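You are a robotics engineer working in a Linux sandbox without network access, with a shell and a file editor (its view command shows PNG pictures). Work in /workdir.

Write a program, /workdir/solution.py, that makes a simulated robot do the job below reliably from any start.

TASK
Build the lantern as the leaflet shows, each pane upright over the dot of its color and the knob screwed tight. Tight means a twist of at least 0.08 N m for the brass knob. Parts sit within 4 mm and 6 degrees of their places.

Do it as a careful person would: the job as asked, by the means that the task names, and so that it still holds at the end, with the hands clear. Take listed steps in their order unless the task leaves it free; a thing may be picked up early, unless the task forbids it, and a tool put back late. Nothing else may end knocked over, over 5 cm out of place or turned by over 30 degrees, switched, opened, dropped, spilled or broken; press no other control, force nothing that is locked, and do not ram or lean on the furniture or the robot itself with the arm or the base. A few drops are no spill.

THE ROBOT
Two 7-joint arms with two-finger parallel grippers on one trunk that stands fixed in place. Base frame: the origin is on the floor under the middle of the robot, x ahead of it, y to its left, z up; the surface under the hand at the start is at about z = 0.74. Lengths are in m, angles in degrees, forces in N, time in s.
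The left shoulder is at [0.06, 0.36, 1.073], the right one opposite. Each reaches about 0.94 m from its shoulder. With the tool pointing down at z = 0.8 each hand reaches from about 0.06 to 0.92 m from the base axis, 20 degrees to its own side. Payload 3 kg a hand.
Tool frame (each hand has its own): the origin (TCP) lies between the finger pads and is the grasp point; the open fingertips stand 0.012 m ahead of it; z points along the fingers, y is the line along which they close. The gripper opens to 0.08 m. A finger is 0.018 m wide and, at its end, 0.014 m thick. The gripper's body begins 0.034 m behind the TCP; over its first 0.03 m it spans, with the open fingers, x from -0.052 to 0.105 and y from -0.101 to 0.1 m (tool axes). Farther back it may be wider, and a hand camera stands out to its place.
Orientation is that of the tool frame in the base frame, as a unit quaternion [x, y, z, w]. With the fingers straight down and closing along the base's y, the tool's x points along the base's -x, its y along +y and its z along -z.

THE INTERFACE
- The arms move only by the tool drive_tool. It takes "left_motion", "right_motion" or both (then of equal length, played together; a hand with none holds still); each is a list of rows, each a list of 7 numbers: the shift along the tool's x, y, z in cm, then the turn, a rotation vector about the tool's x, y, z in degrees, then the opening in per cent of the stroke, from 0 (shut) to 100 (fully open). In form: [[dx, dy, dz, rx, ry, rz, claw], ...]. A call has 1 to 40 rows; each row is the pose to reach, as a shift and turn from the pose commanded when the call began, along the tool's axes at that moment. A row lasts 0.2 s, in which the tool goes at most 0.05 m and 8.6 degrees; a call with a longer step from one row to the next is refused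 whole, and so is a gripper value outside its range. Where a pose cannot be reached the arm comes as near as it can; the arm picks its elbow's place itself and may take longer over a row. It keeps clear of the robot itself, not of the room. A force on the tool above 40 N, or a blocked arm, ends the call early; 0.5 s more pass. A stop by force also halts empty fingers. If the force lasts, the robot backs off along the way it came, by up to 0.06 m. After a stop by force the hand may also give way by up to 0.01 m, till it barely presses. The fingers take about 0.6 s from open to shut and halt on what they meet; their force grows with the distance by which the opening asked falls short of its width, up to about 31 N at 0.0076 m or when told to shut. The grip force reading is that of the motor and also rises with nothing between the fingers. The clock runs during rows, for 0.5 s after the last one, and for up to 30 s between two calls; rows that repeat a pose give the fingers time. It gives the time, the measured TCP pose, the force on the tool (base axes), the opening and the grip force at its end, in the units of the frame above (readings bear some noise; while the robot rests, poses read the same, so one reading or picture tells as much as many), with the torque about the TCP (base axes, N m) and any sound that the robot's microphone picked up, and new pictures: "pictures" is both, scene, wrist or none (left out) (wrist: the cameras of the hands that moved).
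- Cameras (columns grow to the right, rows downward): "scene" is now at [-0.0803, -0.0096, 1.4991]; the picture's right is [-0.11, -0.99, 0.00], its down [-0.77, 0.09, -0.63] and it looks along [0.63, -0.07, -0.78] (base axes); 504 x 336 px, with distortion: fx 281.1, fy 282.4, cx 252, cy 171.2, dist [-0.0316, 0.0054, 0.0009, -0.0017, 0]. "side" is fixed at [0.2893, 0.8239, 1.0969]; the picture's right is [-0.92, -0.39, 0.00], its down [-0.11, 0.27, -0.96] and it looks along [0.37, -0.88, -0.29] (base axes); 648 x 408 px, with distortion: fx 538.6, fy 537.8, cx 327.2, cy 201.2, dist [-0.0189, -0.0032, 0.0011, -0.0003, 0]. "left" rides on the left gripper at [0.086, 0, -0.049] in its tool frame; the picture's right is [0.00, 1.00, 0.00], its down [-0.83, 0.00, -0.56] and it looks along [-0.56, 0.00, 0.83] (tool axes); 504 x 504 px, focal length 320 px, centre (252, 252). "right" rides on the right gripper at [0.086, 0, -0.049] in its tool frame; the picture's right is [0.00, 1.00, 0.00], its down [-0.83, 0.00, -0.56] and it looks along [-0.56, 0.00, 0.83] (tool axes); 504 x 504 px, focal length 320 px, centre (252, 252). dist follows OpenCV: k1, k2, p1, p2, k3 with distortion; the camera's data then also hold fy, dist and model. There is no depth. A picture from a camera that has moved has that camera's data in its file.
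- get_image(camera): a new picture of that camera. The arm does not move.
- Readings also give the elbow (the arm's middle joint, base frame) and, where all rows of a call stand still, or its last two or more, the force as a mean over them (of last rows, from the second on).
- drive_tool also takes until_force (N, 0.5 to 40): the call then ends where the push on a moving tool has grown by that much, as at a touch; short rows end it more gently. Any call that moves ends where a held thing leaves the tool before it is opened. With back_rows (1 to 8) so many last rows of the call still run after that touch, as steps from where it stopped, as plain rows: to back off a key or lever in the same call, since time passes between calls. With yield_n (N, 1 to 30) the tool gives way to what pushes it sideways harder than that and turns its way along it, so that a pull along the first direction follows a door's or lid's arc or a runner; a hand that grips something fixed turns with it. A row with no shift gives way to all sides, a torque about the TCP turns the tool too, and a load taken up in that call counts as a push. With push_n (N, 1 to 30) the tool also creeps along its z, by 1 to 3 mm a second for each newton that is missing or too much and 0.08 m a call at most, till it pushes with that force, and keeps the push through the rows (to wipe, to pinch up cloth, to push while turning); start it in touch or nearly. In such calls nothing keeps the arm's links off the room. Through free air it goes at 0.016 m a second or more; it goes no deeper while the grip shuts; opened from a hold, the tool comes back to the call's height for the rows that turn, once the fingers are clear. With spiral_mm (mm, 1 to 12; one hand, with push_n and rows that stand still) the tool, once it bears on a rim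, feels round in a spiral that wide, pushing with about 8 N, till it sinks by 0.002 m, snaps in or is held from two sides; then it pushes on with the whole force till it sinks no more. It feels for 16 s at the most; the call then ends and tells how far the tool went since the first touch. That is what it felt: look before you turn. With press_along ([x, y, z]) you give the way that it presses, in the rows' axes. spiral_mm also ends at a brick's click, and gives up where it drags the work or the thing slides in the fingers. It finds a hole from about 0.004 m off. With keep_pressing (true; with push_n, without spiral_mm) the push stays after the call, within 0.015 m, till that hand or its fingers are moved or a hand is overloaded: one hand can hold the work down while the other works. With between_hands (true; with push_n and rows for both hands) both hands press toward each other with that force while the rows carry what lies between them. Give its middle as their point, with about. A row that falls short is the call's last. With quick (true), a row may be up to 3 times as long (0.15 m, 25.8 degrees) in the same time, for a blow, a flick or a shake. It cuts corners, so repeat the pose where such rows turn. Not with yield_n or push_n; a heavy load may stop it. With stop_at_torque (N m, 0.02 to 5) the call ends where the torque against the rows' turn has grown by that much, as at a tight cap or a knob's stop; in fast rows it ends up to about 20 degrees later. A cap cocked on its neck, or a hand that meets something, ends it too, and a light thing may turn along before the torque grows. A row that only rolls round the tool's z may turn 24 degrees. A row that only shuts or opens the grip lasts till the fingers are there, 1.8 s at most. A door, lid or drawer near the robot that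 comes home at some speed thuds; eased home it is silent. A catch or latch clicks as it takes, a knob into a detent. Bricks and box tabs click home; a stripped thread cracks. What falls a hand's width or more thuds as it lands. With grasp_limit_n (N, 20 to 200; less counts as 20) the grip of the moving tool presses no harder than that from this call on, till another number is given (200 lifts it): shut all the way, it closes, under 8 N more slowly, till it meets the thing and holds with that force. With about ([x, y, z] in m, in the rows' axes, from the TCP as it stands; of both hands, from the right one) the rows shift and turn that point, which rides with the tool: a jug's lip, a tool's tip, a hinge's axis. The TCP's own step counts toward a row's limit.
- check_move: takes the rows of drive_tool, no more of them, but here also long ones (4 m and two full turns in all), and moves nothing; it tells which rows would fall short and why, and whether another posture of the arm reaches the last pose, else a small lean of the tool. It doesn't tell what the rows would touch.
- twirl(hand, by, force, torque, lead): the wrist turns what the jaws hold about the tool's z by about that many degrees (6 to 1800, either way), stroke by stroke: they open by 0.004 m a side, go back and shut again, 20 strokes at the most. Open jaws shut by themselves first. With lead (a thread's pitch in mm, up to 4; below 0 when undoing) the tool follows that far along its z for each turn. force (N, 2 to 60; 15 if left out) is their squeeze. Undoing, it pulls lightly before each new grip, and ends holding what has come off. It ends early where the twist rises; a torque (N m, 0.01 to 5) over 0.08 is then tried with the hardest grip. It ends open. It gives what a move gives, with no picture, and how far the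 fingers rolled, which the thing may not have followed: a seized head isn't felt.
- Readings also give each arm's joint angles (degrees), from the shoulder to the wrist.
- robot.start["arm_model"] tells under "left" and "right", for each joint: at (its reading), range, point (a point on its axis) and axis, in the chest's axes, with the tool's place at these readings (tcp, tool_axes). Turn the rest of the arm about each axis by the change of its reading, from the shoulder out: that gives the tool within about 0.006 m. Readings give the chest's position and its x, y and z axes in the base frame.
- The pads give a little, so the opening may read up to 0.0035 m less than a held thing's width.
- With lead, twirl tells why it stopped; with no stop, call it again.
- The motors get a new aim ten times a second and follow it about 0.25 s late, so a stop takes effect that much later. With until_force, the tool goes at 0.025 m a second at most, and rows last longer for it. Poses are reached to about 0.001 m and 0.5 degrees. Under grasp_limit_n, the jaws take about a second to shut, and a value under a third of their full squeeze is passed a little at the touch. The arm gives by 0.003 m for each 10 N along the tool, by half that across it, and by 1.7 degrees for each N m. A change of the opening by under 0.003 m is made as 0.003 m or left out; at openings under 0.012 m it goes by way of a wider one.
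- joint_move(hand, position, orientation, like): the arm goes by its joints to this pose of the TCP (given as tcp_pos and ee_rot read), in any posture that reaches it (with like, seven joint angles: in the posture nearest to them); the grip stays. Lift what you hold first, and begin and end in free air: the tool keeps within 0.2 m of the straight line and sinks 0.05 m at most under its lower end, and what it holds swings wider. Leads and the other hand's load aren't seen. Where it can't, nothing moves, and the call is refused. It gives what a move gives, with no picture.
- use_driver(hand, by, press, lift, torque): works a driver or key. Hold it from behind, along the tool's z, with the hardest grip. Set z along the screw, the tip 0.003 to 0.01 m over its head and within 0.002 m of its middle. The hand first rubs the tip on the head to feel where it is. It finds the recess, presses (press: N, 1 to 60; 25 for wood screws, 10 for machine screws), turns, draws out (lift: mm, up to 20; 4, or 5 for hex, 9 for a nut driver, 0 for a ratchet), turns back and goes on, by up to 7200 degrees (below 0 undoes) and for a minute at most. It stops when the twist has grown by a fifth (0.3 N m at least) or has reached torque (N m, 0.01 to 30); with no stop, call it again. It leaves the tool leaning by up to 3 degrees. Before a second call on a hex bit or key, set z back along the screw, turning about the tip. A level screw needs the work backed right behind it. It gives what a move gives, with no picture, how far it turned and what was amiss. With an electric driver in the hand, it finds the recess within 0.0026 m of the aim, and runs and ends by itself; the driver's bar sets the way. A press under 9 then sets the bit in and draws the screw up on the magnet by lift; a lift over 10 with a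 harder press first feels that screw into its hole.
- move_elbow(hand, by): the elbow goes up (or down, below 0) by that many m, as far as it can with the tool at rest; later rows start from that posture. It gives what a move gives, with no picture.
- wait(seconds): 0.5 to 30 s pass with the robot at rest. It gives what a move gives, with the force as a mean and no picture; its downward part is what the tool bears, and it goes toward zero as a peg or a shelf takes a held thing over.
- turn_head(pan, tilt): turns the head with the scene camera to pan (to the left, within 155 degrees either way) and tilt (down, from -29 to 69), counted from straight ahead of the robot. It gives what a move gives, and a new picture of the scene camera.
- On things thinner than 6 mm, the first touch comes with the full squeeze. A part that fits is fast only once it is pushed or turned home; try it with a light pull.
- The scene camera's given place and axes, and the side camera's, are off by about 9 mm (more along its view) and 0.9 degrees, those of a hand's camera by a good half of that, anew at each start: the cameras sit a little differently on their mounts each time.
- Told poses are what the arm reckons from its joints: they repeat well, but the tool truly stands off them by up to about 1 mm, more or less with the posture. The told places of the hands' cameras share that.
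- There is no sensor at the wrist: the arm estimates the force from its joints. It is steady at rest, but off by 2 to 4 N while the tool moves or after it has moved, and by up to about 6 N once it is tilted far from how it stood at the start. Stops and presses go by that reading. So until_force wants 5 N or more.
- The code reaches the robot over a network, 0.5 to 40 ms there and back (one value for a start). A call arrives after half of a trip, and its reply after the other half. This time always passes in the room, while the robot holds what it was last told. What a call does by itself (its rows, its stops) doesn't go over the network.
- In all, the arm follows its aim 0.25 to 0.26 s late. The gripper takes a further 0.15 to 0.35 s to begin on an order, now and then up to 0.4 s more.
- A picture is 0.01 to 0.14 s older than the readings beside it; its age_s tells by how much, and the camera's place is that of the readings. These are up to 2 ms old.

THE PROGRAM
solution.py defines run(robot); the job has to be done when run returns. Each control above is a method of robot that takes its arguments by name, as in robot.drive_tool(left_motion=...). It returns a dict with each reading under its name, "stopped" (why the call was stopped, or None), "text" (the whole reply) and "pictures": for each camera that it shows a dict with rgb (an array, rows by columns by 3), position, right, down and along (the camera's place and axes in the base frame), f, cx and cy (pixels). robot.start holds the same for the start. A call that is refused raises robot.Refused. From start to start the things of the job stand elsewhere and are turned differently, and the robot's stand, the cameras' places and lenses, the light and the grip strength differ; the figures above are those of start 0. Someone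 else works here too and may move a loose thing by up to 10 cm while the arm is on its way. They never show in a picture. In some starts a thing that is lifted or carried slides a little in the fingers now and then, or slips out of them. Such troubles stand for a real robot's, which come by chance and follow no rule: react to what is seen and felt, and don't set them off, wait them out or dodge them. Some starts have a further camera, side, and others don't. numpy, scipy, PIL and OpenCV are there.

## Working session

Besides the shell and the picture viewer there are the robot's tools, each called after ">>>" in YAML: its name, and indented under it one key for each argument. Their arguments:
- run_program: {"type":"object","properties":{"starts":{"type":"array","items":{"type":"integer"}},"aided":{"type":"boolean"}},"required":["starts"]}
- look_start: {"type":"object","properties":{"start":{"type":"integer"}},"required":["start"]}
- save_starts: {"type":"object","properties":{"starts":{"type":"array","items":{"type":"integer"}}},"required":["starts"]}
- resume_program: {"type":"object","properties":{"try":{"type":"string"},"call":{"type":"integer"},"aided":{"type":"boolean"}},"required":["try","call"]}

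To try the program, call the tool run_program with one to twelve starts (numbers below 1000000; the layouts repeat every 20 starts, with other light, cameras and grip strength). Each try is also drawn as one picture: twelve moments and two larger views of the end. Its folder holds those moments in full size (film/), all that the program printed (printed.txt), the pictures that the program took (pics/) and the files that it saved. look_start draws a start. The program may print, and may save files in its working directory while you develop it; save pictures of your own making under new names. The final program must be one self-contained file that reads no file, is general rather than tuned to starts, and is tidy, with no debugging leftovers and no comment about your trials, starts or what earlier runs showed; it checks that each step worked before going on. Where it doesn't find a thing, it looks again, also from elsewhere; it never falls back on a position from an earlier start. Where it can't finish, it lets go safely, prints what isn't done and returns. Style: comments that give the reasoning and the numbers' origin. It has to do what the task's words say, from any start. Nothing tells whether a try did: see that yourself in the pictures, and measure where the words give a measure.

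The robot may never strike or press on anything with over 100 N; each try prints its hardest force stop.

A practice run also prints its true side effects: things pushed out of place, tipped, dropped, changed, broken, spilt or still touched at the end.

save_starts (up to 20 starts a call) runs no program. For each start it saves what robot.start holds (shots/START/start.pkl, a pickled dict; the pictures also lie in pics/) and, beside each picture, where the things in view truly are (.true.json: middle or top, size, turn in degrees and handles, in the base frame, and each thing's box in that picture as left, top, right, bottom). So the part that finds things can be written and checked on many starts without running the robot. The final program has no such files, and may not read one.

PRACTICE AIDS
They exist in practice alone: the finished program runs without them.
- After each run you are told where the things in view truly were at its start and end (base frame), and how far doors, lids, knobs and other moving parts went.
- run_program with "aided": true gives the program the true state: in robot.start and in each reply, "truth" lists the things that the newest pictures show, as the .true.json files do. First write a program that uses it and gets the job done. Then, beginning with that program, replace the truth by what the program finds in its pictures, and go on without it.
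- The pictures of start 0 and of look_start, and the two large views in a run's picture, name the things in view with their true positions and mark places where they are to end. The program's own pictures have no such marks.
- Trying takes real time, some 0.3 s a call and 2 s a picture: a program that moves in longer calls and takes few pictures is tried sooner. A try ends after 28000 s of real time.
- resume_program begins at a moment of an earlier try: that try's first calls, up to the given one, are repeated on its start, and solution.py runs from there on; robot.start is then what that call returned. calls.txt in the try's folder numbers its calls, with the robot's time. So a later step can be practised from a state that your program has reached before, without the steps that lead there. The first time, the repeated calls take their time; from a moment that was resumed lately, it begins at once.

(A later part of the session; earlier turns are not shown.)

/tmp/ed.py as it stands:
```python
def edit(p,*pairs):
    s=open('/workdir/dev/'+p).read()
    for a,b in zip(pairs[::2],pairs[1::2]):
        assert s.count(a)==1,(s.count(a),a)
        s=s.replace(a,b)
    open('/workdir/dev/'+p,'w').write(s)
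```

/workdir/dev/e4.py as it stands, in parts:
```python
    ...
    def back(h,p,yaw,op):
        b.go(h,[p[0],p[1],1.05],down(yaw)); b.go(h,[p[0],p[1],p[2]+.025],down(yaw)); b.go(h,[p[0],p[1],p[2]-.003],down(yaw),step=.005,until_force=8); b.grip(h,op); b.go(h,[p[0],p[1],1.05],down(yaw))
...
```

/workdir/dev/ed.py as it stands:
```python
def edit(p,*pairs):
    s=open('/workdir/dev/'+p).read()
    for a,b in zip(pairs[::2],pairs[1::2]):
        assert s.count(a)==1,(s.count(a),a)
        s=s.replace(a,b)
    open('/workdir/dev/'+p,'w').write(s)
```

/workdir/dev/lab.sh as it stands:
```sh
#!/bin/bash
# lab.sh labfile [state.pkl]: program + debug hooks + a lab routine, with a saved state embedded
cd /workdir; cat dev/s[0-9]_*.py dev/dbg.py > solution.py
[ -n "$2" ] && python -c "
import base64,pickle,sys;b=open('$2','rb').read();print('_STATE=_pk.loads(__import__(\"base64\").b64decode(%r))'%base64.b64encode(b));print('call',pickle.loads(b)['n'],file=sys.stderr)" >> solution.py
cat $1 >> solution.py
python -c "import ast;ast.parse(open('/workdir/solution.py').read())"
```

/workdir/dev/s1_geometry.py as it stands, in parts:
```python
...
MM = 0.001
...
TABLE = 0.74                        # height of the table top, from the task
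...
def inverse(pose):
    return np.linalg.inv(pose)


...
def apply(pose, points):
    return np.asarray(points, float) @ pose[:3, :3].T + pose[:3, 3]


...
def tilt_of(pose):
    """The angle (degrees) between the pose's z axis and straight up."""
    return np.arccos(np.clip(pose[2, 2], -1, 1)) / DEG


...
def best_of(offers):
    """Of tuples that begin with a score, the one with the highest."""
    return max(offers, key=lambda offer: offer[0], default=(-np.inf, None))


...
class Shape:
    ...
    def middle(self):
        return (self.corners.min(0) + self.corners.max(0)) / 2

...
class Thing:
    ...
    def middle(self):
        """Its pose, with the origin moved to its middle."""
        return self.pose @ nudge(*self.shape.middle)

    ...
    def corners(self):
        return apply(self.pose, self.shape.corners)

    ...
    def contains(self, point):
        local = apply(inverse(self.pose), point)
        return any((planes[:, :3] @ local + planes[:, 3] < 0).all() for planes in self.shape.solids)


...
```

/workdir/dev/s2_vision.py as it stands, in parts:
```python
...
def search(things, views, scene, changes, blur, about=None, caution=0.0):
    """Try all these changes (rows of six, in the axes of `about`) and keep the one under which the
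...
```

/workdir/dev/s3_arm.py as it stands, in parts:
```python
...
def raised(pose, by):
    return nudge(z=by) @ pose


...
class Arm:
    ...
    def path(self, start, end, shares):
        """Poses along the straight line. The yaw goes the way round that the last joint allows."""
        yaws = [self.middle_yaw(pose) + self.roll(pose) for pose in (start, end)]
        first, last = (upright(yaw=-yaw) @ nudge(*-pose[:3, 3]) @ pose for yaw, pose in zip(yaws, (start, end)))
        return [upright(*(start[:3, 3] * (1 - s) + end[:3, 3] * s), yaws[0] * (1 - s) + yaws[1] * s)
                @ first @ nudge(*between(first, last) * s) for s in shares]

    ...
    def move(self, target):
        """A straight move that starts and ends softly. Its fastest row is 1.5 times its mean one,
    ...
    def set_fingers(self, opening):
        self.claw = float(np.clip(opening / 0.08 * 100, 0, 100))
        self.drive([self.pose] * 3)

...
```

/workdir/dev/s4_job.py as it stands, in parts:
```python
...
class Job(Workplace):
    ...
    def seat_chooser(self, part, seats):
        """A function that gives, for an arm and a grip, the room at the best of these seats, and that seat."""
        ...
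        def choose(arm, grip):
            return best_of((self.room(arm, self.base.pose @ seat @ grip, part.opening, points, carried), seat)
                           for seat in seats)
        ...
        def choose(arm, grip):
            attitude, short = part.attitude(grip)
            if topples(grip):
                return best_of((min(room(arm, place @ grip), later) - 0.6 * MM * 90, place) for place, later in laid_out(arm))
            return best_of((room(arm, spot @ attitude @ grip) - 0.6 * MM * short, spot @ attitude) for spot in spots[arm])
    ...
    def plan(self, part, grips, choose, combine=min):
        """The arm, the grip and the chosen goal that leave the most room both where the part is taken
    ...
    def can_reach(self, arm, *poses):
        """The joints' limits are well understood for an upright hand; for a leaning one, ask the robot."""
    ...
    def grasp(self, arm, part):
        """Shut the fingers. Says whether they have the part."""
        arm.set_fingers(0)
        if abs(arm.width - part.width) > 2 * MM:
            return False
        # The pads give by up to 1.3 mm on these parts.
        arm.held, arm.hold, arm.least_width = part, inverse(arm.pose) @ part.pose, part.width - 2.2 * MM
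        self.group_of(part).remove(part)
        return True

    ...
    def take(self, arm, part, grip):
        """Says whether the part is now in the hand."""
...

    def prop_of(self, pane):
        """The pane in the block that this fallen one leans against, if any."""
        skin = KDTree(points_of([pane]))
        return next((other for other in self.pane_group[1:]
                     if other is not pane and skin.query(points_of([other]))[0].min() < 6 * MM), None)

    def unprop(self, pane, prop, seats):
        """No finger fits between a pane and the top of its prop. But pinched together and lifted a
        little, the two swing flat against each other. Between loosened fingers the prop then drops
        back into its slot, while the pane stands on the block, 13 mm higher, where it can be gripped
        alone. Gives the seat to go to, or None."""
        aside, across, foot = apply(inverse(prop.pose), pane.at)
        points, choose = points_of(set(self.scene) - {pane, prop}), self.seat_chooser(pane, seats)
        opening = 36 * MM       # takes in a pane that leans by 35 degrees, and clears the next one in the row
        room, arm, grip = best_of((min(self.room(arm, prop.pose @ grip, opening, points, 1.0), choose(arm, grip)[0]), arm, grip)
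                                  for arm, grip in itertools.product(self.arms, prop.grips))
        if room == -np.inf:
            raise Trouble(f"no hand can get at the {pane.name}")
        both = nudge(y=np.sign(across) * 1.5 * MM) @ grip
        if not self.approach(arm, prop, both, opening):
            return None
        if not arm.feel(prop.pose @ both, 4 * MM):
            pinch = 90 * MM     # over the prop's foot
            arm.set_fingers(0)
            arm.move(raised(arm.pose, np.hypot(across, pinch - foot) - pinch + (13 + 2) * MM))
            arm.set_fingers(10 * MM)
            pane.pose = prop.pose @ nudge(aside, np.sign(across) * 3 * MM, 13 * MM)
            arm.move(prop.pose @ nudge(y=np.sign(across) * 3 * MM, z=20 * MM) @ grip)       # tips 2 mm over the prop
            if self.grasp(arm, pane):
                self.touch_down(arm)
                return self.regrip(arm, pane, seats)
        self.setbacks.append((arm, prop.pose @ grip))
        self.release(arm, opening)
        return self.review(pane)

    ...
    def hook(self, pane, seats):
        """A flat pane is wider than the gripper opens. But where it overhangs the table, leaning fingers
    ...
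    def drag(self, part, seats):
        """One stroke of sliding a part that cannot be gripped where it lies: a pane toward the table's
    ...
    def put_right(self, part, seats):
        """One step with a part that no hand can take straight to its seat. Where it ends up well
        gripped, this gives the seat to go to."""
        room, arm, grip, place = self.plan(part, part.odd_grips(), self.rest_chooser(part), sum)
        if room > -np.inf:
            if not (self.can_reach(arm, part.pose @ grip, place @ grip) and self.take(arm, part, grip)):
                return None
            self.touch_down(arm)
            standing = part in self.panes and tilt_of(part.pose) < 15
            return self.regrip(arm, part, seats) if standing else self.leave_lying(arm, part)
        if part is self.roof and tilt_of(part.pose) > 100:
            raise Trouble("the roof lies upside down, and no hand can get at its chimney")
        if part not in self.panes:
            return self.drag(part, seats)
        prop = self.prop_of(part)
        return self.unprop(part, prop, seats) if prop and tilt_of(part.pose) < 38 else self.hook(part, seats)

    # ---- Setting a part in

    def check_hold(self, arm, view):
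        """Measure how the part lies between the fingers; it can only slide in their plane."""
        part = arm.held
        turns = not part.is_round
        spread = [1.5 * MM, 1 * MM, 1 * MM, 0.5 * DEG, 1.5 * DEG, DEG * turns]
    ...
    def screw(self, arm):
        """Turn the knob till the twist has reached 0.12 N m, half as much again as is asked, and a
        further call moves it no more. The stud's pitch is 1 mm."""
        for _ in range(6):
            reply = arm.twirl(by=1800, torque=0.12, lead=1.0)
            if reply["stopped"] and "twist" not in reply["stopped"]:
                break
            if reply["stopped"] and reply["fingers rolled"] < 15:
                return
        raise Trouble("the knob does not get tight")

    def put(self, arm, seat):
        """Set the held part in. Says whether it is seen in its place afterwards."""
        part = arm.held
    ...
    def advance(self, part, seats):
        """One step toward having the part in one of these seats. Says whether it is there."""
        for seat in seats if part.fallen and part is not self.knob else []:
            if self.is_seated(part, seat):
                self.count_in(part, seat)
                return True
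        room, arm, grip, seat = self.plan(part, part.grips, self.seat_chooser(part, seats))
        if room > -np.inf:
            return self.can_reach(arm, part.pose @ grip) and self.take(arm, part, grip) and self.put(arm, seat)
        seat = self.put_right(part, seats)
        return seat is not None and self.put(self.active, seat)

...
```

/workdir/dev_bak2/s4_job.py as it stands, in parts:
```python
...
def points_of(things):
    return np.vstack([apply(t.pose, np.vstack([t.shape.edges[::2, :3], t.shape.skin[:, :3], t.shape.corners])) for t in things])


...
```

```bash
cd /workdir; cat dev/s2_vision.py
```

```text
# ----------------------------------------------------------------------------------------------
# Seeing: a model is laid over a picture and moved till its edges lie on the picture's edges.
# ----------------------------------------------------------------------------------------------

# Each colour is a line in the plane (log red/green, log green/blue), counted from the table's own
# colour, which cancels the light and the white balance: its two ends and its width, as measured on
# the parts from shade to highlight. A pane's line runs from its pale glass to its printed picture.
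COLOURS = {
    "table": (0.0, 0.0, 0.005, 0.01, 0.03),
    "dark wood": (0.24, 0.18, 0.32, 0.31, 0.04), "light wood": (0.20, 0.32, 0.30, 0.48, 0.035),
    "copper": (0.38, 0.33, 0.58, 0.55, 0.05), "brass": (0.19, 0.55, 0.33, 1.30, 0.07),
    "white": (0.045, 0.08, 0.07, 0.125, 0.028), "paper": (0.045, 0.06, 0.06, 0.10, 0.025),
    "red": (0.30, 0.08, 0.95, 0.07, 0.06), "yellow": (0.11, 0.33, 0.21, 1.12, 0.045),
    "green": (-0.08, 0.18, -0.54, 0.51, 0.05), "blue": (-0.03, -0.10, -0.34, -0.48, 0.04)}
PANE_COLOURS = ("red", "yellow", "green", "blue")


def sample(image, uv):
    """The image's values at the pixel places uv (any shape, the last axis column and row)."""
    flat = np.asarray(uv, np.float32).reshape(-1, 2)
    rows = np.pad(flat, ((0, 1024 - len(flat) % 1024), (0, 0))).reshape(-1, 1024, 2)
    values = cv2.remap(image, rows, None, cv2.INTER_LINEAR).reshape(-1, *image.shape[2:])
    return values[:len(flat)].reshape(*uv.shape[:-1], *image.shape[2:])


class Camera:
    """What is learnt about a hand's camera. All its views share it, so a later calibration also
    improves the pictures taken before it."""

    def __init__(self):
        self.mount = np.eye(4)      # the correction of the told pose
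        self.grey = None            # the table's place in the colour plane


class View:
    """A picture of a hand's camera, taken with the tool at `tool` and its fingers `width` apart."""

    def __init__(self, picture, camera, tool, width):
        self.told = np.eye(4)
        axes = np.stack([picture["right"], picture["down"], picture["along"]], 1)
        self.told[:3, :3] = Rotation.from_matrix(axes).as_matrix()
        self.told[:3, 3] = picture["position"]
        self.camera = camera
        self.f, self.centre = picture["f"], np.array([picture["cx"], picture["cy"]]) - 0.5
        self.rgb = np.asarray(picture["rgb"], np.float32)
        self.size = np.array(self.rgb.shape[1::-1])
        self.fingers = Thing("fingers", finger_shape(width), pose=tool)
        self.cache = {}

    @property
    def pose(self):
        return self.told @ self.camera.mount

    def project(self, points):
        local = (points - self.pose[:3, 3]) @ self.pose[:3, :3]
        return local[..., :2] / np.maximum(local[..., 2:], 1e-3) * self.f + self.centre

    def inside(self, uv, margin=4):
        return ((uv > margin) & (uv < self.size - 1 - margin)).all(-1)

    def sees(self, points, things):
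        """Which points lie in the picture with no thing and no finger in front of them."""
        seen = self.inside(self.project(points))
        for thing in [self.fingers, *things]:
            index = np.flatnonzero(seen)
            back = inverse(thing.pose)
            start, eye = apply(back, points[index]), apply(back, self.pose[:3, 3])
            for planes in thing.shape.solids:
                # Clip each line of sight to the solid, shrunk so that it does not hide its own skin.
                near = start @ planes[:, :3].T + planes[:, 3] + 0.15 * MM
                far = eye @ planes[:, :3].T + planes[:, 3] + 0.15 * MM
                cut = near / np.where(near == far, 1e-12, near - far)
                enter = np.where(near > 0, np.where(far > 0, 2.0, cut), 0.0).max(1)
                leave = np.where((near <= 0) & (far > 0), cut, 1.0).min(1)
                seen[index[enter < leave]] = False
        return seen

    def edges_of(self, things, scene):
        """The points, directions and weights of the things' edges that this camera can see."""
        points, directions, weights = [], [], []
        for thing in things:
            edges = thing.shape.edges
            sight = unit(apply(inverse(thing.pose), self.pose[:3, 3]) - edges[:, :3])
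            first, second = (sight * edges[:, 6:9]).sum(1) > 0.03, (sight * edges[:, 9:12]).sum(1) > 0.03
            edges = edges[np.where(edges[:, 12] > 0, first | second, first != second)]
            points.append(apply(thing.pose, edges[:, :3]))
            directions.append(edges[:, 3:6] @ thing.pose[:3, :3].T)
            weights.append(edges[:, 13])
        points, directions, weights = np.vstack(points), np.vstack(directions), np.concatenate(weights)
        seen = self.sees(points, {*things, *scene})
        return points[seen], directions[seen], weights[seen]

    def skin_of(self, thing, scene):
        """The pixels of the thing's skin that this camera can see."""
        skin = thing.shape.skin
        sight = unit(apply(inverse(thing.pose), self.pose[:3, 3]) - skin[:, :3])
        points = apply(thing.pose, skin[(sight * skin[:, 3:]).sum(1) > 0.15, :3])
        return self.project(points[self.sees(points, {thing, *scene})])

    def across(self, points, directions):
        """The edge points' pixels, and the unit vectors across the edges there."""
        uv = self.project(points)
        along = unit(self.project(points + directions * MM) - uv)
        return uv, np.stack([-along[..., 1], along[..., 0]], -1)

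    def slopes(self):
        """The colour gradients in units of this picture's own grain. The square root evens out
        the contrast between dark and bright parts."""
        if "slopes" not in self.cache:
            image = cv2.GaussianBlur(np.sqrt(self.rgb + 10), (0, 0), 0.5)
            gx, gy = cv2.Scharr(image, -1, 1, 0), cv2.Scharr(image, -1, 0, 1)
            grain = max(np.median(np.linalg.norm(gx, axis=2)), 1.5)
            self.cache["slopes"] = gx / grain, gy / grain
        return self.cache["slopes"]

    def nearest_edges(self, uv, normals, reach):
        """For each point, how far across (pixels) the best edge within reach lies, and its strength
        between 0 and 1."""
        steps = np.arange(-reach - 1, reach + 1.01, 0.5)
        line = uv[:, None] + steps[:, None] * normals[:, None]
        along = np.stack([normals[:, 1], -normals[:, 0]], 1)[:, None]
        gx, gy = (sum(sample(g, line + k * along) for k in (-1, 0, 1)) / 3 for g in self.slopes())
        slope = np.linalg.norm(gx * normals[:, None, :1] + gy * normals[:, None, 1:], axis=2)
        before, here, after = slope[:, :-4], slope[:, 2:-2], slope[:, 4:]
        peak = (here >= slope[:, 1:-3]) & (here > slope[:, 3:-1])
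        strength = peak * here ** 2 / (here ** 2 + 4.0 ** 2)
        best = np.argmax(strength * here ** 0.25 * np.exp(-0.5 * (steps[2:-2] / reach) ** 2), 1)
        before, here, after, strength = (a[np.arange(len(uv)), best] for a in (before, here, after, strength))
        shift = 0.5 * (before - after) / np.minimum(before - 2 * here + after, -1e-6)
        return steps[2:-2][best] + np.clip(shift, -0.6, 0.6), strength

    def edge_field(self, blur):
        """Per pixel, the edge direction as a double-angle vector whose length saturates at 1."""
        if blur not in self.cache:
            gx, gy = self.slopes()
            xx, yy, xy = (gx * gx).sum(2), (gy * gy).sum(2), (gx * gy).sum(2)
            field = np.dstack([xx - yy, 2 * xy]) / (xx + yy + 5.0 ** 2)[..., None]
            self.cache[blur] = cv2.GaussianBlur(field, (0, 0), blur)
        return self.cache[blur]

    def tints(self):
        """Each pixel's place in the colour plane."""
        if "tints" not in self.cache:
            self.cache["tints"] = -np.diff(np.log(cv2.GaussianBlur(self.rgb, (0, 0), 0.8) + 8), axis=2)
        return self.cache["tints"]

    def learn_grey(self):
        """In a wide view, the table is the coolest large surface."""
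        uv = self.project(np.mgrid[0.25:0.8:0.008, -0.6:0.6:0.008, TABLE:TABLE:1j].reshape(3, -1).T)
        below = sample(cv2.GaussianBlur(self.tints(), (0, 0), 2), uv[self.inside(uv)])
        warmth = below.sum(1)
        self.camera.grey = np.median(below[warmth < np.percentile(warmth, 25) + 0.03], 0)

    def likeness(self, colours, uv):
        """How well the pixels uv match the best of these colours, from 0 to 1."""
        tints, best = sample(self.tints(), uv) - self.camera.grey, 0.0
        for colour in colours:
            *ends, width = COLOURS[colour]
            offset, span = tints - ends[:2], np.subtract(ends[2:], ends[:2])
            offset = offset - np.clip(offset @ span / (span @ span), 0, 1)[..., None] * span
            best = np.maximum(best, np.exp(-0.5 * (offset ** 2).sum(-1) / width ** 2))
        return best

    def evidence(self, colours, scene, table):
        """For each pixel, the depth of the known thing that it should show, and how far it speaks
        for (0.7) or against (-0.9) a stray thing of these colours in front of that."""
        uv, eye = np.indices(self.size, float).T, self.pose[:3, 3]
        rays = np.dstack([(uv - self.centre) / self.f, np.ones(uv.shape[:2])]) @ self.pose[:3, :3].T
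        depth = (TABLE - eye[2]) / np.minimum(rays[..., 2], -0.05)
        on_table = apply(inverse(table.pose), eye + rays * depth[..., None])[..., 0] > 0
        usual = np.where(on_table, self.likeness(["table"], uv), self.likeness(["light wood", "dark wood"], uv))
        for thing in [self.fingers, *scene]:
            outline = self.project(thing.corners)
            box = ((uv >= outline.min(0)) & (uv <= outline.max(0))).all(-1)
            first = depth[box]
            for planes in thing.shape.solids:
                rate = rays[box] @ (thing.pose[:3, :3] @ planes[:, :3].T)
                beyond = planes[:, :3] @ apply(inverse(thing.pose), eye) + planes[:, 3]
                cut = -beyond / np.where(rate == 0, 1e-12, rate)
                enter, leave = np.where(rate < 0, cut, 0).max(1), np.where(rate < 0, np.inf, cut).min(1)
                first = np.where(enter < leave, np.minimum(first, enter), first)
            # The leaflet has pictures of all parts, so any colour is usual there.
            hit = self.likeness(thing.colours, uv[box]) if thing.name != "leaflet" else 1.0
            usual[box], depth[box] = np.where(first < depth[box], hit, usual[box]), first
        return np.dstack([depth, self.likeness(colours, uv) - 0.6 * usual - 0.3]).astype(np.float32)


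def move_together(things, change):
    for thing in things:
        thing.pose = change @ thing.pose


def fit(things, views, scene, spread, reaches=(3, 2, 1.5), about=None):
    """Move the things as one body till their edges lie on those in the views (Gauss-Newton with
    robust weights). spread is how far each of the six freedoms of the pose `about` (else the first
    thing's) may be off; 0 holds it. Gives the share of the visible edges found within a pixel."""
    body = origin = things[0].pose if about is None else about
    spread = np.asarray(spread, float)
    found = 0.0
    for reach in reaches:
        matches = []
        for view in views:
            points, directions, weights = view.edges_of(things, scene)
            if len(points) >= 5:
                uv, normals = view.across(points, directions)
                offset, strength = view.nearest_edges(uv, normals, reach)
                target = uv + offset[:, None] * normals
                matches.append((view, apply(inverse(body), points), normals, target, strength, weights))
        if not matches:
            return 0.0
        strength, weights = (np.concatenate([match[k] for match in matches]) for k in (4, 5))
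        for _ in range(4):
            rows, misses = [], []
            for view, local, normals, target, _, _ in matches:
                to_camera = inverse(view.pose) @ body
                seen = apply(to_camera, local)
                misses.append(((target - view.project(apply(body, local))) * normals).sum(1))
                slope = np.c_[normals, -(normals * seen[:, :2]).sum(1) / seen[:, 2]] * view.f / seen[:, 2:]
                slope = slope @ to_camera[:3, :3]
                rows.append(np.hstack([slope, np.cross(local, slope)]))
            rows, miss = np.vstack(rows) * spread, np.concatenate(misses)
            weight = weights * strength / (1 + (miss / (0.3 * reach)) ** 2) ** 2
            gone = between(origin, body) / np.where(spread > 0, spread, np.inf)
            step = np.linalg.solve(rows.T * weight @ rows + np.eye(6), rows.T @ (weight * miss) - gone)
            moved = body @ nudge(*step * spread)
            move_together(things, moved @ inverse(body))
            body = moved
        found = float(np.average((np.abs(miss) < 1.0) & (strength > 0.3), weights=weights))
    return found


def search(things, views, scene, changes, blur, about=None, caution=0.0):
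    """Try all these changes (rows of six, in the axes of `about`) and keep the one under which the
    things' edges meet the most edges in the views. A change to the end of a range loses the share
    `caution` of its score."""
    origin = things[0].pose if about is None else about
    changes = np.asarray(changes, float)
    turns = (origin[:3, :3] @ Rotation.from_rotvec(changes[:, 3:]).as_matrix()).transpose(0, 2, 1)
    places = apply(origin, changes[:, :3])
    total = np.zeros(len(changes))
    for view in views:
        points, directions, weights = view.edges_of(things, scene)
        if len(points) < 10:
            continue
        # 160 points, drawn by weight, stand for all: that keeps thousands of changes affordable.
        keep = np.searchsorted(np.cumsum(weights), (np.arange(160) + 0.5) / 160 * weights.sum())
        local, heading = apply(inverse(origin), points[keep]), directions[keep] @ origin[:3, :3]
        uv, normals = view.across(local @ turns + places[:, None], heading @ turns)
        field = sample(view.edge_field(blur), uv)
        nx, ny = normals[..., 0], normals[..., 1]
        total += (field[..., 0] * (nx * nx - ny * ny) + field[..., 1] * 2 * nx * ny).mean(1) * weights.sum()
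    if total.max() > 0:
        total *= 1 - caution * np.linalg.norm(changes / (np.abs(changes).max(0) + 1e-9), axis=1)
        move_together(things, origin @ nudge(*changes[np.argmax(total)]) @ inverse(origin))


def agreement(thing, views, scene):
    """How much of the thing's edges the views show, less how much they fail to. Unlike a share, this
    favours the pose that explains the most."""
    total = 0.0
    for view in views:
        points, directions, weights = view.edges_of([thing], scene)
        offset, strength = view.nearest_edges(*view.across(points, directions), 1.5)
        total += weights @ (strength * (np.abs(offset) < 1.2) - 0.4)
    return total


def grid(**ranges):
    """All changes with each named freedom (x, y, z, rx, ry, rz) within (half range, step)."""
    axes = [np.arange(-round(ranges[k][0] / ranges[k][1]), round(ranges[k][0] / ranges[k][1]) + 1) * ranges[k][1]
            if k in ranges else [0.0] for k in ("x", "y", "z", "rx", "ry", "rz")]
    return np.array(list(itertools.product(*axes)))


def colour_share(things, views, scene, colours=None):
    """The share of the things' visible skin that has their colour (or these colours)."""
    matches = [view.likeness(colours or thing.colours, view.skin_of(thing, scene)) > 0.25
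               for view in views for thing in things]
    matches = np.concatenate(matches)
    return float(matches.mean()) if len(matches) >= 3 else 0.0


ON_TABLE = np.array([5 * MM, 5 * MM, 0, 0, 0, 5 * DEG])     # the spread of a thing that stands on the table

# A plan of all the table that the arms reach, and a good way beyond.
CELL = 4 * MM
PLAN = np.moveaxis(np.indices((240, 400)), 0, -1) * CELL + [0.10, -0.80]


def colour_plan(views, colours, height):
    """How well each cell of the plan, taken at this height over the table, shows these colours."""
    size = PLAN.shape[:2]
    points = np.dstack([PLAN, np.full(size, TABLE + height)])
    total, views_here = np.zeros(size), np.full(size, 0.3)
    for view in views:
        seen = view.sees(points.reshape(-1, 3), []).reshape(size)
        total[seen] += view.likeness(colours, view.project(points[seen]))
        views_here += seen
    return (total / views_here).astype(np.float32)


def footprints(things):
    """The plan with 1 wherever one of these things stands."""
    plan = np.zeros(PLAN.shape[:2], np.float32)
    for thing in things:
        outline = np.round((thing.corners[:, :2] - PLAN[0, 0]) / CELL).astype(np.int32)
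        cv2.fillConvexPoly(plan, cv2.convexHull(outline[:, ::-1].copy()), 1)
    return plan


def mean_under(plan, points, yaw):
    """For each cell, the plan's mean under these points, set down there and turned by yaw."""
    index = np.round(apply(upright(yaw=yaw), points)[:, :2] / CELL).astype(int)
    half = np.abs(index).max()
    kernel = np.zeros((2 * half + 1,) * 2, np.float32)
    np.add.at(kernel, tuple((index + half).T), 1 / len(points))
    return cv2.filter2D(plan, -1, kernel, borderType=cv2.BORDER_CONSTANT)


def likely_places(things, views, scene, yaws, count=6):
    """Poses for things[0].level at which the things' bodies fill up with their colours, and the
    table round them does not. Each layer of 20 mm is looked up at its own height."""
    skin = apply(inverse(things[0].level), np.vstack([apply(t.pose, t.shape.skin[:, :3]) for t in things]))
    layers = (skin[:, 2] // 0.02).clip(0)
    colours = {colour for thing in things for colour in thing.colours}
    plans = {layer: colour_plan(views, colours, skin[layers == layer, 2].mean()) for layer in np.unique(layers)}
    around = np.mgrid[-0.2:0.2:CELL, -0.2:0.2:CELL, 0:1].reshape(3, -1).T
    walls = ConvexHull(skin[:, :2]).equations
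    ring = around[np.abs((around[:, :2] @ walls[:, :2].T + walls[:, 2]).max(1) - 15 * MM) < 6 * MM]
    scores = np.array([sum(mean_under(plan, skin[layers == layer], yaw) * np.mean(layers == layer)
                           for layer, plan in plans.items())
                       - mean_under(plans[min(plans)], ring, yaw) for yaw in yaws])
    scores *= 1 - footprints(scene)     # no two things stand in the same spot
    best = scores.max()
    for _ in range(count):
        k, i, j = np.unravel_index(np.argmax(scores), scores.shape)
        if scores[k, i, j] < max(0.1, 0.4 * best):
            return
        yield upright(*PLAN[i, j], TABLE, yaws[k])
        scores[max(0, k - 1):k + 2, max(0, i - 4):i + 5, max(0, j - 4):j + 5] = 0


def locate(things, views, scene, yaws, height=0.0):
    """Look for the things, as one body, anywhere on the table and turned by any of these yaws, and
    leave them at the best place. height is how far the cameras may be off along their view. Gives
    the quality: the share of edges found times the share of skin of the right colour."""
    others = [thing for thing in scene if thing not in things]
    origin, start = things[0].level, [thing.pose for thing in things]
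    turn = (10 * DEG, 2.5 * DEG) if len(yaws) > 1 else (0, 1)
    best, best_poses = 0.0, start
    for place in list(likely_places(things, views, others, yaws)):
        for thing, pose in zip(things, start):
            thing.pose = place @ inverse(origin) @ pose
        search(things, views, others, grid(x=(15 * MM, 3 * MM), y=(15 * MM, 3 * MM), rz=turn), 1.8, things[0].level)
        spread = ON_TABLE * [1, 1, 0, 0, 0, len(yaws) > 1] + [0, 0, height, 0, 0, 0]
        quality = fit(things, views, others, spread, (4, 3, 2, 1.5), things[0].level)
        quality *= colour_share(things, views, [*others, *things])
        if quality > best:
            best, best_poses = quality, [thing.pose for thing in things]
    for thing, pose in zip(things, best_poses):
        thing.pose = pose
    return best


def locate_leaflet(leaflet, views, scene, behind):
    """The wall may have the paper's colour too, so look for the board's foot, at an x over `behind`:
    a strip of paper 420 mm long, with bare table before it and beyond both its ends."""
    paper, yaws = colour_plan(views, leaflet.colours, 5 * MM), range(-30, 31, 3)
    strip = np.mgrid[0.004:0.03:CELL, -0.208:0.209:CELL, 0:1].reshape(3, -1).T
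    end = strip[np.abs(strip[:, 1]) < 15 * MM]
    ends = np.vstack([end + [0, 0.235, 0], end - [0, 0.235, 0]])
    scores = np.array([mean_under(paper, strip, yaw) - mean_under(paper, strip * [-1, 1, 1], yaw)
                       - mean_under(paper, ends, yaw) for yaw in yaws])
    k, i, j = np.unravel_index(np.argmax(scores * (PLAN[..., 0] > behind)), scores.shape)
    leaflet.pose = upright(*PLAN[i, j], TABLE, yaws[k])
    search([leaflet], views, scene, grid(x=(6 * MM, 3 * MM), y=(36 * MM, 3 * MM), rz=(3 * DEG, 1 * DEG)), 1.8)
    return fit([leaflet], views, scene, ON_TABLE, (4, 3, 2))


def locate_table(table, views, before):
    """The table's near edge, at an x under `before`: its colour lies beyond that line, not short of it."""
    top, yaws = colour_plan(views, ["table"], 0), range(-12, 13, 2)
    strip = np.mgrid[0.004:0.04:CELL, -0.4:0.4:CELL, 0:1].reshape(3, -1).T
    middle = PLAN.shape[1] // 2
    scores = np.array([(mean_under(top, strip, yaw) - mean_under(top, strip * [-1, 1, 1], yaw))[:, middle]
                       for yaw in yaws])
    k, i = np.unravel_index(np.argmax(scores * (PLAN[:, middle, 0] < before)), scores.shape)
    table.pose = upright(*PLAN[i, middle], TABLE, yaws[k])
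    return fit([table], views, [], [3 * MM, 0, 0, 0, 0, DEG], (4, 2))


ASKEW = np.repeat([3 * MM, 4 * DEG], 3)                     # the spread of a thing that lies anyhow
TILTS = grid(rx=(12 * DEG, DEG), ry=(12 * DEG, DEG))
CUBE = Rotation.create_group("O")                           # the 24 ways to turn a box onto itself


def locate_fallen(part, views, scene, table, around, radius, guesses=()):
    """Look for a part that may lie in any attitude, within `radius` of a point, and leave it at
    the best pose. Thousands of poses climb at random toward where the pictures show stray pixels
    of its colour; the best of them, and the guesses, are then fitted to the edges. Gives the quality."""
    random = np.random.default_rng(0)
    others = [thing for thing in scene if thing is not part]
    maps = [view.evidence(part.colours, others, table) for view in views]
    corners = part.shape.corners - part.shape.middle
    shifts = grid(**dict.fromkeys("xyz", (4.5 * MM, 1.5 * MM)))
    body = random.permutation(np.vstack([part.shape.skin[:, :3], part.shape.edges[::8, :3]]))[:80] - part.shape.middle

    def support(points):
        total = -1.0 * (points[..., 2] < TABLE - 2 * MM)
        for view, known in zip(views, maps):
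            depth, speaks = np.moveaxis(sample(known, view.project(points)), -1, 0)
            total += speaks * (apply(inverse(view.pose), points)[..., 2] < depth + 3 * MM) / len(views)
        return total

    def score(turns, places):
        return support(0.94 * body @ turns.as_matrix().transpose(0, 2, 1) + places[:, None]).mean(1)

    def climb(turns, places, strides, turning, share):
        """Each round keeps the better steps and this share of the poses. Gives the best pose first."""
        best, size = score(turns, places), np.linalg.norm(corners, axis=1).max()
        for stride in strides:
            steps = random.normal(size=(len(best), 6)) * stride * random.integers(2, size=(len(best), 6))
            new_turns, new_places = Rotation.from_rotvec(steps[:, 3:] * turning) * turns, places + steps[:, :3] * size
            tried = score(new_turns, new_places)
            better = (tried > best)[:, None]
            best = np.maximum(best, tried)
            keep = np.argsort(-best)[:round(share * len(best))]
            turns = Rotation.from_quat(np.where(better, new_turns.as_quat(), turns.as_quat())[keep])
            places, best = np.where(better, new_places, places)[keep], best[keep]
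        return [nudge(*place, *turn) @ nudge(*-part.shape.middle) for place, turn in zip(places, turns.as_rotvec())]

    def rate(pose):
        part.pose = pose
        fit([part], views, others, ASKEW, (4, 3), part.middle)
        search([part], views, others, shifts, 0.8, part.middle, caution=0.05)      # it may have caught a parallel edge
        edges = fit([part], views, others, ASKEW, (2, 1.5), part.middle)
        trust = np.clip(0.6 + support(apply(part.middle, 0.94 * body)).mean(), 0, 1)
        if part.corners[:, 2].min() <= TABLE - 8 * MM or any(other.contains(part.middle[:3, 3]) for other in others):
            trust = 0.0
        return trust * (edges + max(0.0, agreement(part, views, others))), trust * edges, part.pose

    # Start with some point of the body on a promising spot; half of the poses lie flat on the table.
    count = 3000
    spots = around + random.uniform(-radius, radius, (200000, 3))
    spots[:, 2] = TABLE + np.abs(spots[:, 2] - TABLE) * random.uniform(0, 1, len(spots)) ** (radius > 0.1)
    spots = spots[np.argsort(-support(spots) + random.uniform(0, 0.2, len(spots)))[:count]]
    headings = Rotation.from_rotvec(random.uniform(0, 2 * np.pi, (count // 2, 1)) * UP)
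    flat = headings * CUBE[random.integers(24, size=count // 2)]
    turns = Rotation.concatenate([flat, Rotation.from_quat(random.normal(size=(count // 2, 4)))])
    places = spots - turns.apply(random.choice(body, count))
    places[:count // 2, 2] = TABLE - (corners @ flat.as_matrix()[:, 2].T).min(0)
    best = best_of(map(rate, [*guesses, *climb(turns, places, np.geomspace(0.3, 0.02, 70), True, 0.965)[:60:5]]))

    # An outline is much the same end for end, so try the winner turned over in all ways too, and
    # also with its most upright axis made plumb, since most things come to rest on a face.
    turn, places = best[2][:3, :3], np.tile(apply(best[2], part.shape.middle), (48, 1))
    axis = max([*turn.T, *-turn.T], key=lambda axis: axis[2])
    turns = Rotation.from_matrix(turn) * CUBE
    turns = Rotation.concatenate([turns, Rotation.align_vectors([UP], [axis])[0] * turns])
    poses = climb(turns, places, np.geomspace(0.2, 0.02, 40), False, 1.0)
    best = best_of([best, *map(rate, poses if part.is_round else poses[:16])])

    # A long part may have matched at one end only: swing it about each.
    for end in (0, 2 * part.shape.middle[2]):
        part.pose = best[2]
        search([part], views, others, TILTS, 1.2, part.pose @ nudge(z=end))
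        best = best_of([best, rate(part.pose)])
    _, quality, part.pose = best
    return quality


def calibrate(base, views, scene):
    """Find how this hand's camera truly sits, from views of the base: only the right mount makes
    the base stand level on the table, at one and the same place, in all of them. Gives the
    largest disagreement that is left (m)."""
    top, sightings = nudge(z=BASE_TOP * MM), []
    for view in views:
        copy = Thing(base.name, base.shape, base.colours, base.pose)
        search([copy], [view], scene, grid(x=(0.024, 0.003), y=(0.024, 0.003), z=(0.018, 0.006)), 2.5)
        if fit([copy], [view], scene, np.repeat([0.01, 1.5 * DEG], 3), (5, 3, 2, 1.5), copy.pose @ top) < 0.6:
            return np.inf
        sightings.append(inverse(view.pose) @ copy.pose @ top)

    # The arm is off by about 0.7 mm; a picture tells a tilt to 0.35 and a turn to 0.12 degrees.
    # The mount itself may be off by as much as the task says.
    doubt = np.r_[[0.7 * MM] * 3, np.array([0.35, 0.35, 0.12]) * DEG]

    def misfit(x):
        stands = upright(x[0], x[1], TABLE, x[2]) @ top
        rows = [between(stands, view.told @ nudge(*x[3:]) @ seen) / doubt for view, seen in zip(views, sightings)]
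        return np.concatenate(rows + [x[3:] / np.repeat([8 * MM, 0.6 * DEG], 3)])

    x = least_squares(misfit, [*base.at[:2], yaw_of(base.pose), 0, 0, 0, 0, 0, 0], x_scale="jac").x
    left = np.abs(misfit(x)[:-6].reshape(-1, 6)[:, :3]).max() * 0.7 * MM
    views[0].camera.mount, base.pose = nudge(*x[3:]), upright(x[0], x[1], TABLE, x[2])
    return left
```

View /tmp/a.png

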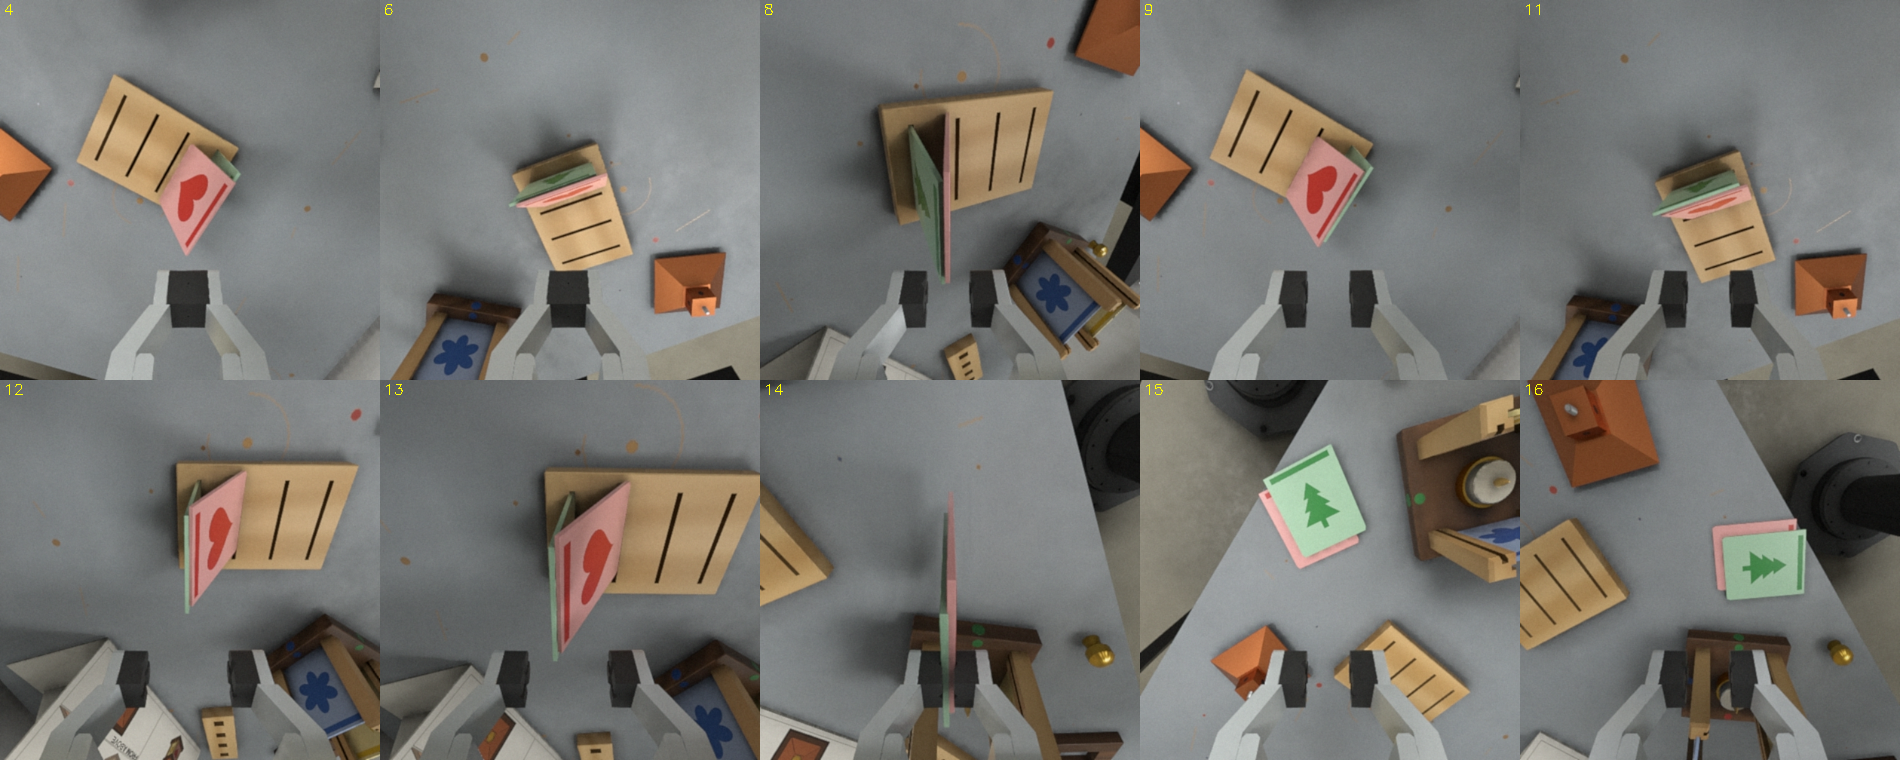

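```bash
cd /workdir; python - <<'E'
import glob,re,collections
d=collections.defaultdict(list)
for f in sorted(glob.glob('runs/0[3-6]*/log.txt')):
    name=None
    for l in open(f):
        m=re.search(r'TAKE (.*?) (left|right) roll',l)
        if m: name=m.group(1).split()[-1]; w=None
        m=re.search(r'fingers 0 (\S+) ',l)
        if m: w=float(m.group(1))
        if ' took True' in l and name and w is not None: d[name].append(w*1000)
import numpy as np
for k,v in d.items(): print(k,len(v),np.percentile(v,[0,1,10,50,90,99,100]).round(1))
E
```

```text
cup 67 [45.5 45.6 45.7 46.2 46.7 47.4 47.6]
light 38 [36.5 36.6 36.8 37.2 37.5 38.1 38.2]
post 206 [17.3 17.3 17.5 17.9 18.  18.1 18.1]
pane 113 [2.2 2.2 2.4 3.  3.1 3.2 3.2]
frame 29 [30.4 30.5 30.6 30.7 30.8 30.9 30.9]
roof 31 [29.2 29.2 29.3 29.5 29.7 29.8 29.8]
knob 32 [24.6 24.6 24.8 25.2 25.5 25.6 25.7]
```

```bash
cd /workdir; python - <<'E'
import sys; sys.path.insert(0,'dev')
from ed import edit
edit('s4_job.py',
'''        if abs(arm.width - part.width) > 2 * MM:
            return False
        # The pads give by up to 1.3 mm on these parts.
''','''        # The pads give by up to 1.5 mm on these parts, so two panes may read as little as 4.5 mm.
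        if not -2 * MM < arm.width - part.width < min(2 * MM, part.width / 3):
            return False
''',
'''        """No finger fits between a pane and the top of its prop. But pinched together and lifted a
        little, the two swing flat against each other. Between loosened fingers the prop then drops
        back into its slot, while the pane stands on the block, 13 mm higher, where it can be gripped
        alone. Gives the seat to go to, or None."""
        aside, across, foot = apply(inverse(prop.pose), pane.at)
''','''        """No finger fits between a pane and the top of its prop. But each time that the two are
        pinched together and lifted a little, the pane swings more upright, and between loosened fingers
        the prop drops back. At last the pane stands flat against it on the block, 13 mm higher, where
        it can be gripped alone. Gives the seat to go to, or None."""
        aside, across, _ = apply(inverse(prop.pose), pane.at)
''',
'''        room, arm, grip = best_of((min(self.room(arm, prop.pose @ grip, opening, points, 1.0), choose(arm, grip)[0]), arm, grip)
                                  for arm, grip in itertools.product(self.arms, prop.grips))
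''','''        room, arm, grip = best_of(
            (min(self.room(arm, prop.pose @ grip, opening, points, 1.0), choose(arm, grip)[0]), arm, grip)
            for arm, grip in itertools.product(self.arms, prop.grips))
''',
'''            pinch = 90 * MM     # over the prop's foot
            arm.set_fingers(0)
            arm.move(raised(arm.pose, np.hypot(across, pinch - foot) - pinch + (13 + 2) * MM))
            arm.set_fingers(10 * MM)
''','''            for _ in range(6):
                arm.set_fingers(0)
                pair, low = arm.width, arm.pose
                if pair > 6.5 * MM:
                    arm.move(raised(low, 6 * MM))       # half the depth of the prop's slot
                arm.set_fingers(pair + 5 * MM)
                if pair <= 6.5 * MM:
                    break
                arm.move(low)
''',
'''        room, arm, grip, seat = self.plan(part, part.grips, self.seat_chooser(part, seats))
        if room > -np.inf:
            return self.can_reach(arm, part.pose @ grip) and self.take(arm, part, grip) and self.put(arm, seat)
        seat = self.put_right(part, seats)
        return''','''        prop = self.prop_of(part)
        room, arm, grip, seat = self.plan(part, part.grips, self.seat_chooser(part, seats))
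        if prop and tilt_of(part.pose) < 38:        # any lower, it leaves the prop's top free
            seat = self.unprop(part, prop, seats)
        elif room > -np.inf:
            return self.can_reach(arm, part.pose @ grip) and self.take(arm, part, grip) and self.put(arm, seat)
        else:
            seat = self.put_right(part, seats)
        return''',
'''        if part not in self.panes:
            return self.drag(part, seats)
        prop = self.prop_of(part)
        return self.unprop(part, prop, seats) if prop and tilt_of(part.pose) < 38 else self.hook(part, seats)
''','''        return self.hook(part, seats) if part in self.panes else self.drag(part, seats)
''',
'''    def prop_of(self, pane):
        """The pane in the block that this fallen one leans against, if any."""
        skin = KDTree(points_of([pane]))
        return next((other for other in self.pane_group[1:]
                     if other is not pane and skin.query(points_of([other]))[0].min() < 6 * MM), None)
''','''    def prop_of(self, part):
        """If this is a fallen pane that leans against one in the block, that one."""
        skin = KDTree(points_of([part]))
        props = self.pane_group[1:] if part.fallen and part in self.panes else []
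        return next((prop for prop in props if skin.query(points_of([prop]))[0].min() < 6 * MM), None)
''')
edit('s2_vision.py',
'''        if part.corners[:, 2].min() <= TABLE - 8 * MM or any(other.contains(part.middle[:3, 3]) for other in others):
            trust = 0.0
''','''        # It must rest on the table or on some thing, and lie inside neither.
        height = part.corners[:, 2].min() - TABLE
        rests = abs(height) < 8 * MM or (height > 0 and props.query(points_of([part]))[0].min() < 15 * MM)
        trust *= rests and not any(other.contains(part.middle[:3, 3]) for other in others)
''',
'''    corners = part.shape.corners - part.shape.middle
    shifts''','''    corners, props = part.shape.corners - part.shape.middle, KDTree(points_of(others))
    shifts''')
E
dev/lab.sh /tmp/l6.py runs/060_start111/state_f107.pkl
```

```text
call 499
```

>>> resume_program:
  try: "059_start111"
  call: 380

```text
start 111: the program ran to its end; ended at 733 s after 129 calls; force stops 0; side effects: none; picture: runs/063_start111/film.png
truly, at the start (base frame, m): lantern base middle [0.54, -0.12, 0.752], turned 140.0 degrees; brass cup middle [0.547, 0.023, 0.75], turned -74.0 degrees; battery tea light middle [0.711, -0.161, 0.763], turned 159.0 degrees; grooved post middle [0.699, 0.197, 0.807], turned -87.0 degrees; grooved post middle [0.701, 0.147, 0.807], turned -177.0 degrees; grooved post middle [0.703, 0.098, 0.807], turned -87.0 degrees; grooved post middle [0.706, 0.048, 0.807], turned -177.0 degrees; red heart pane middle [0.679, -0.366, 0.794], turned -96.0 degrees; yellow star pane middle [0.6, -0.357, 0.794], turned -96.0 degrees; green fir pane middle [0.719, -0.371, 0.794], turned -96.0 degrees; blue flower pane middle [0.64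, -0.362, 0.794], turned -96.0 degrees; top frame middle [0.493, 0.214, 0.749], turned 154.0 degrees; copper roof middle [0.482, -0.463, 0.771], turned -110.0 degrees; brass knob middle [0.397, -0.076, 0.755], turned 177.0 degrees; post block middle [0.702, 0.122, 0.75], turned -87.0 degrees; pane block middle [0.66, -0.364, 0.749], turned -96.0 degrees
truly, at the end (base frame, m): lantern base middle [0.541, -0.12, 0.752], turned 140.0 degrees; brass cup middle [0.541, -0.119, 0.768], turned -85.0 degrees; battery tea light middle [0.541, -0.119, 0.785], turned 152.0 degrees; grooved post middle [0.476, -0.126, 0.809], turned -39.0 degrees; grooved post middle [0.605, -0.114, 0.809], turned 141.0 degrees; grooved post middle [0.535, -0.055, 0.809], turned -130.0 degrees; grooved post middle [0.546, -0.185, 0.809], turned 50.0 degrees; red heart pane middle [0.569, -0.084, 0.813], turned -40.0 degrees; yellow star pane middle [0.505, -0.09, 0.813], turned -130.0 degrees; green fir pane middle [0.51, -0.155, 0.813], turned -40.0 degrees; blue flower pane middle [0.576, -0.148, 0.813], turned -130.0 degrees; top frame middle [0.493, 0.214, 0.749], turned 154.0 degrees; copper roof middle [0.482, -0.463, 0.771], turned -110.0 degrees; brass knob middle [0.397, -0.076, 0.755], turned 177.0 degrees; pane block middle [0.662, -0.364, 0.749], turned -96.0 degrees; post block middle [0.702, 0.122, 0.75], turned -87.0 degrees
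#6 FOUND red pane at [0.708 -0.378 0.804] tilt 24; #11 unprop False; #14 set red  tilt 0; #15 regrip [-0.3 -0.4 91.9]; #15 unprop True
```

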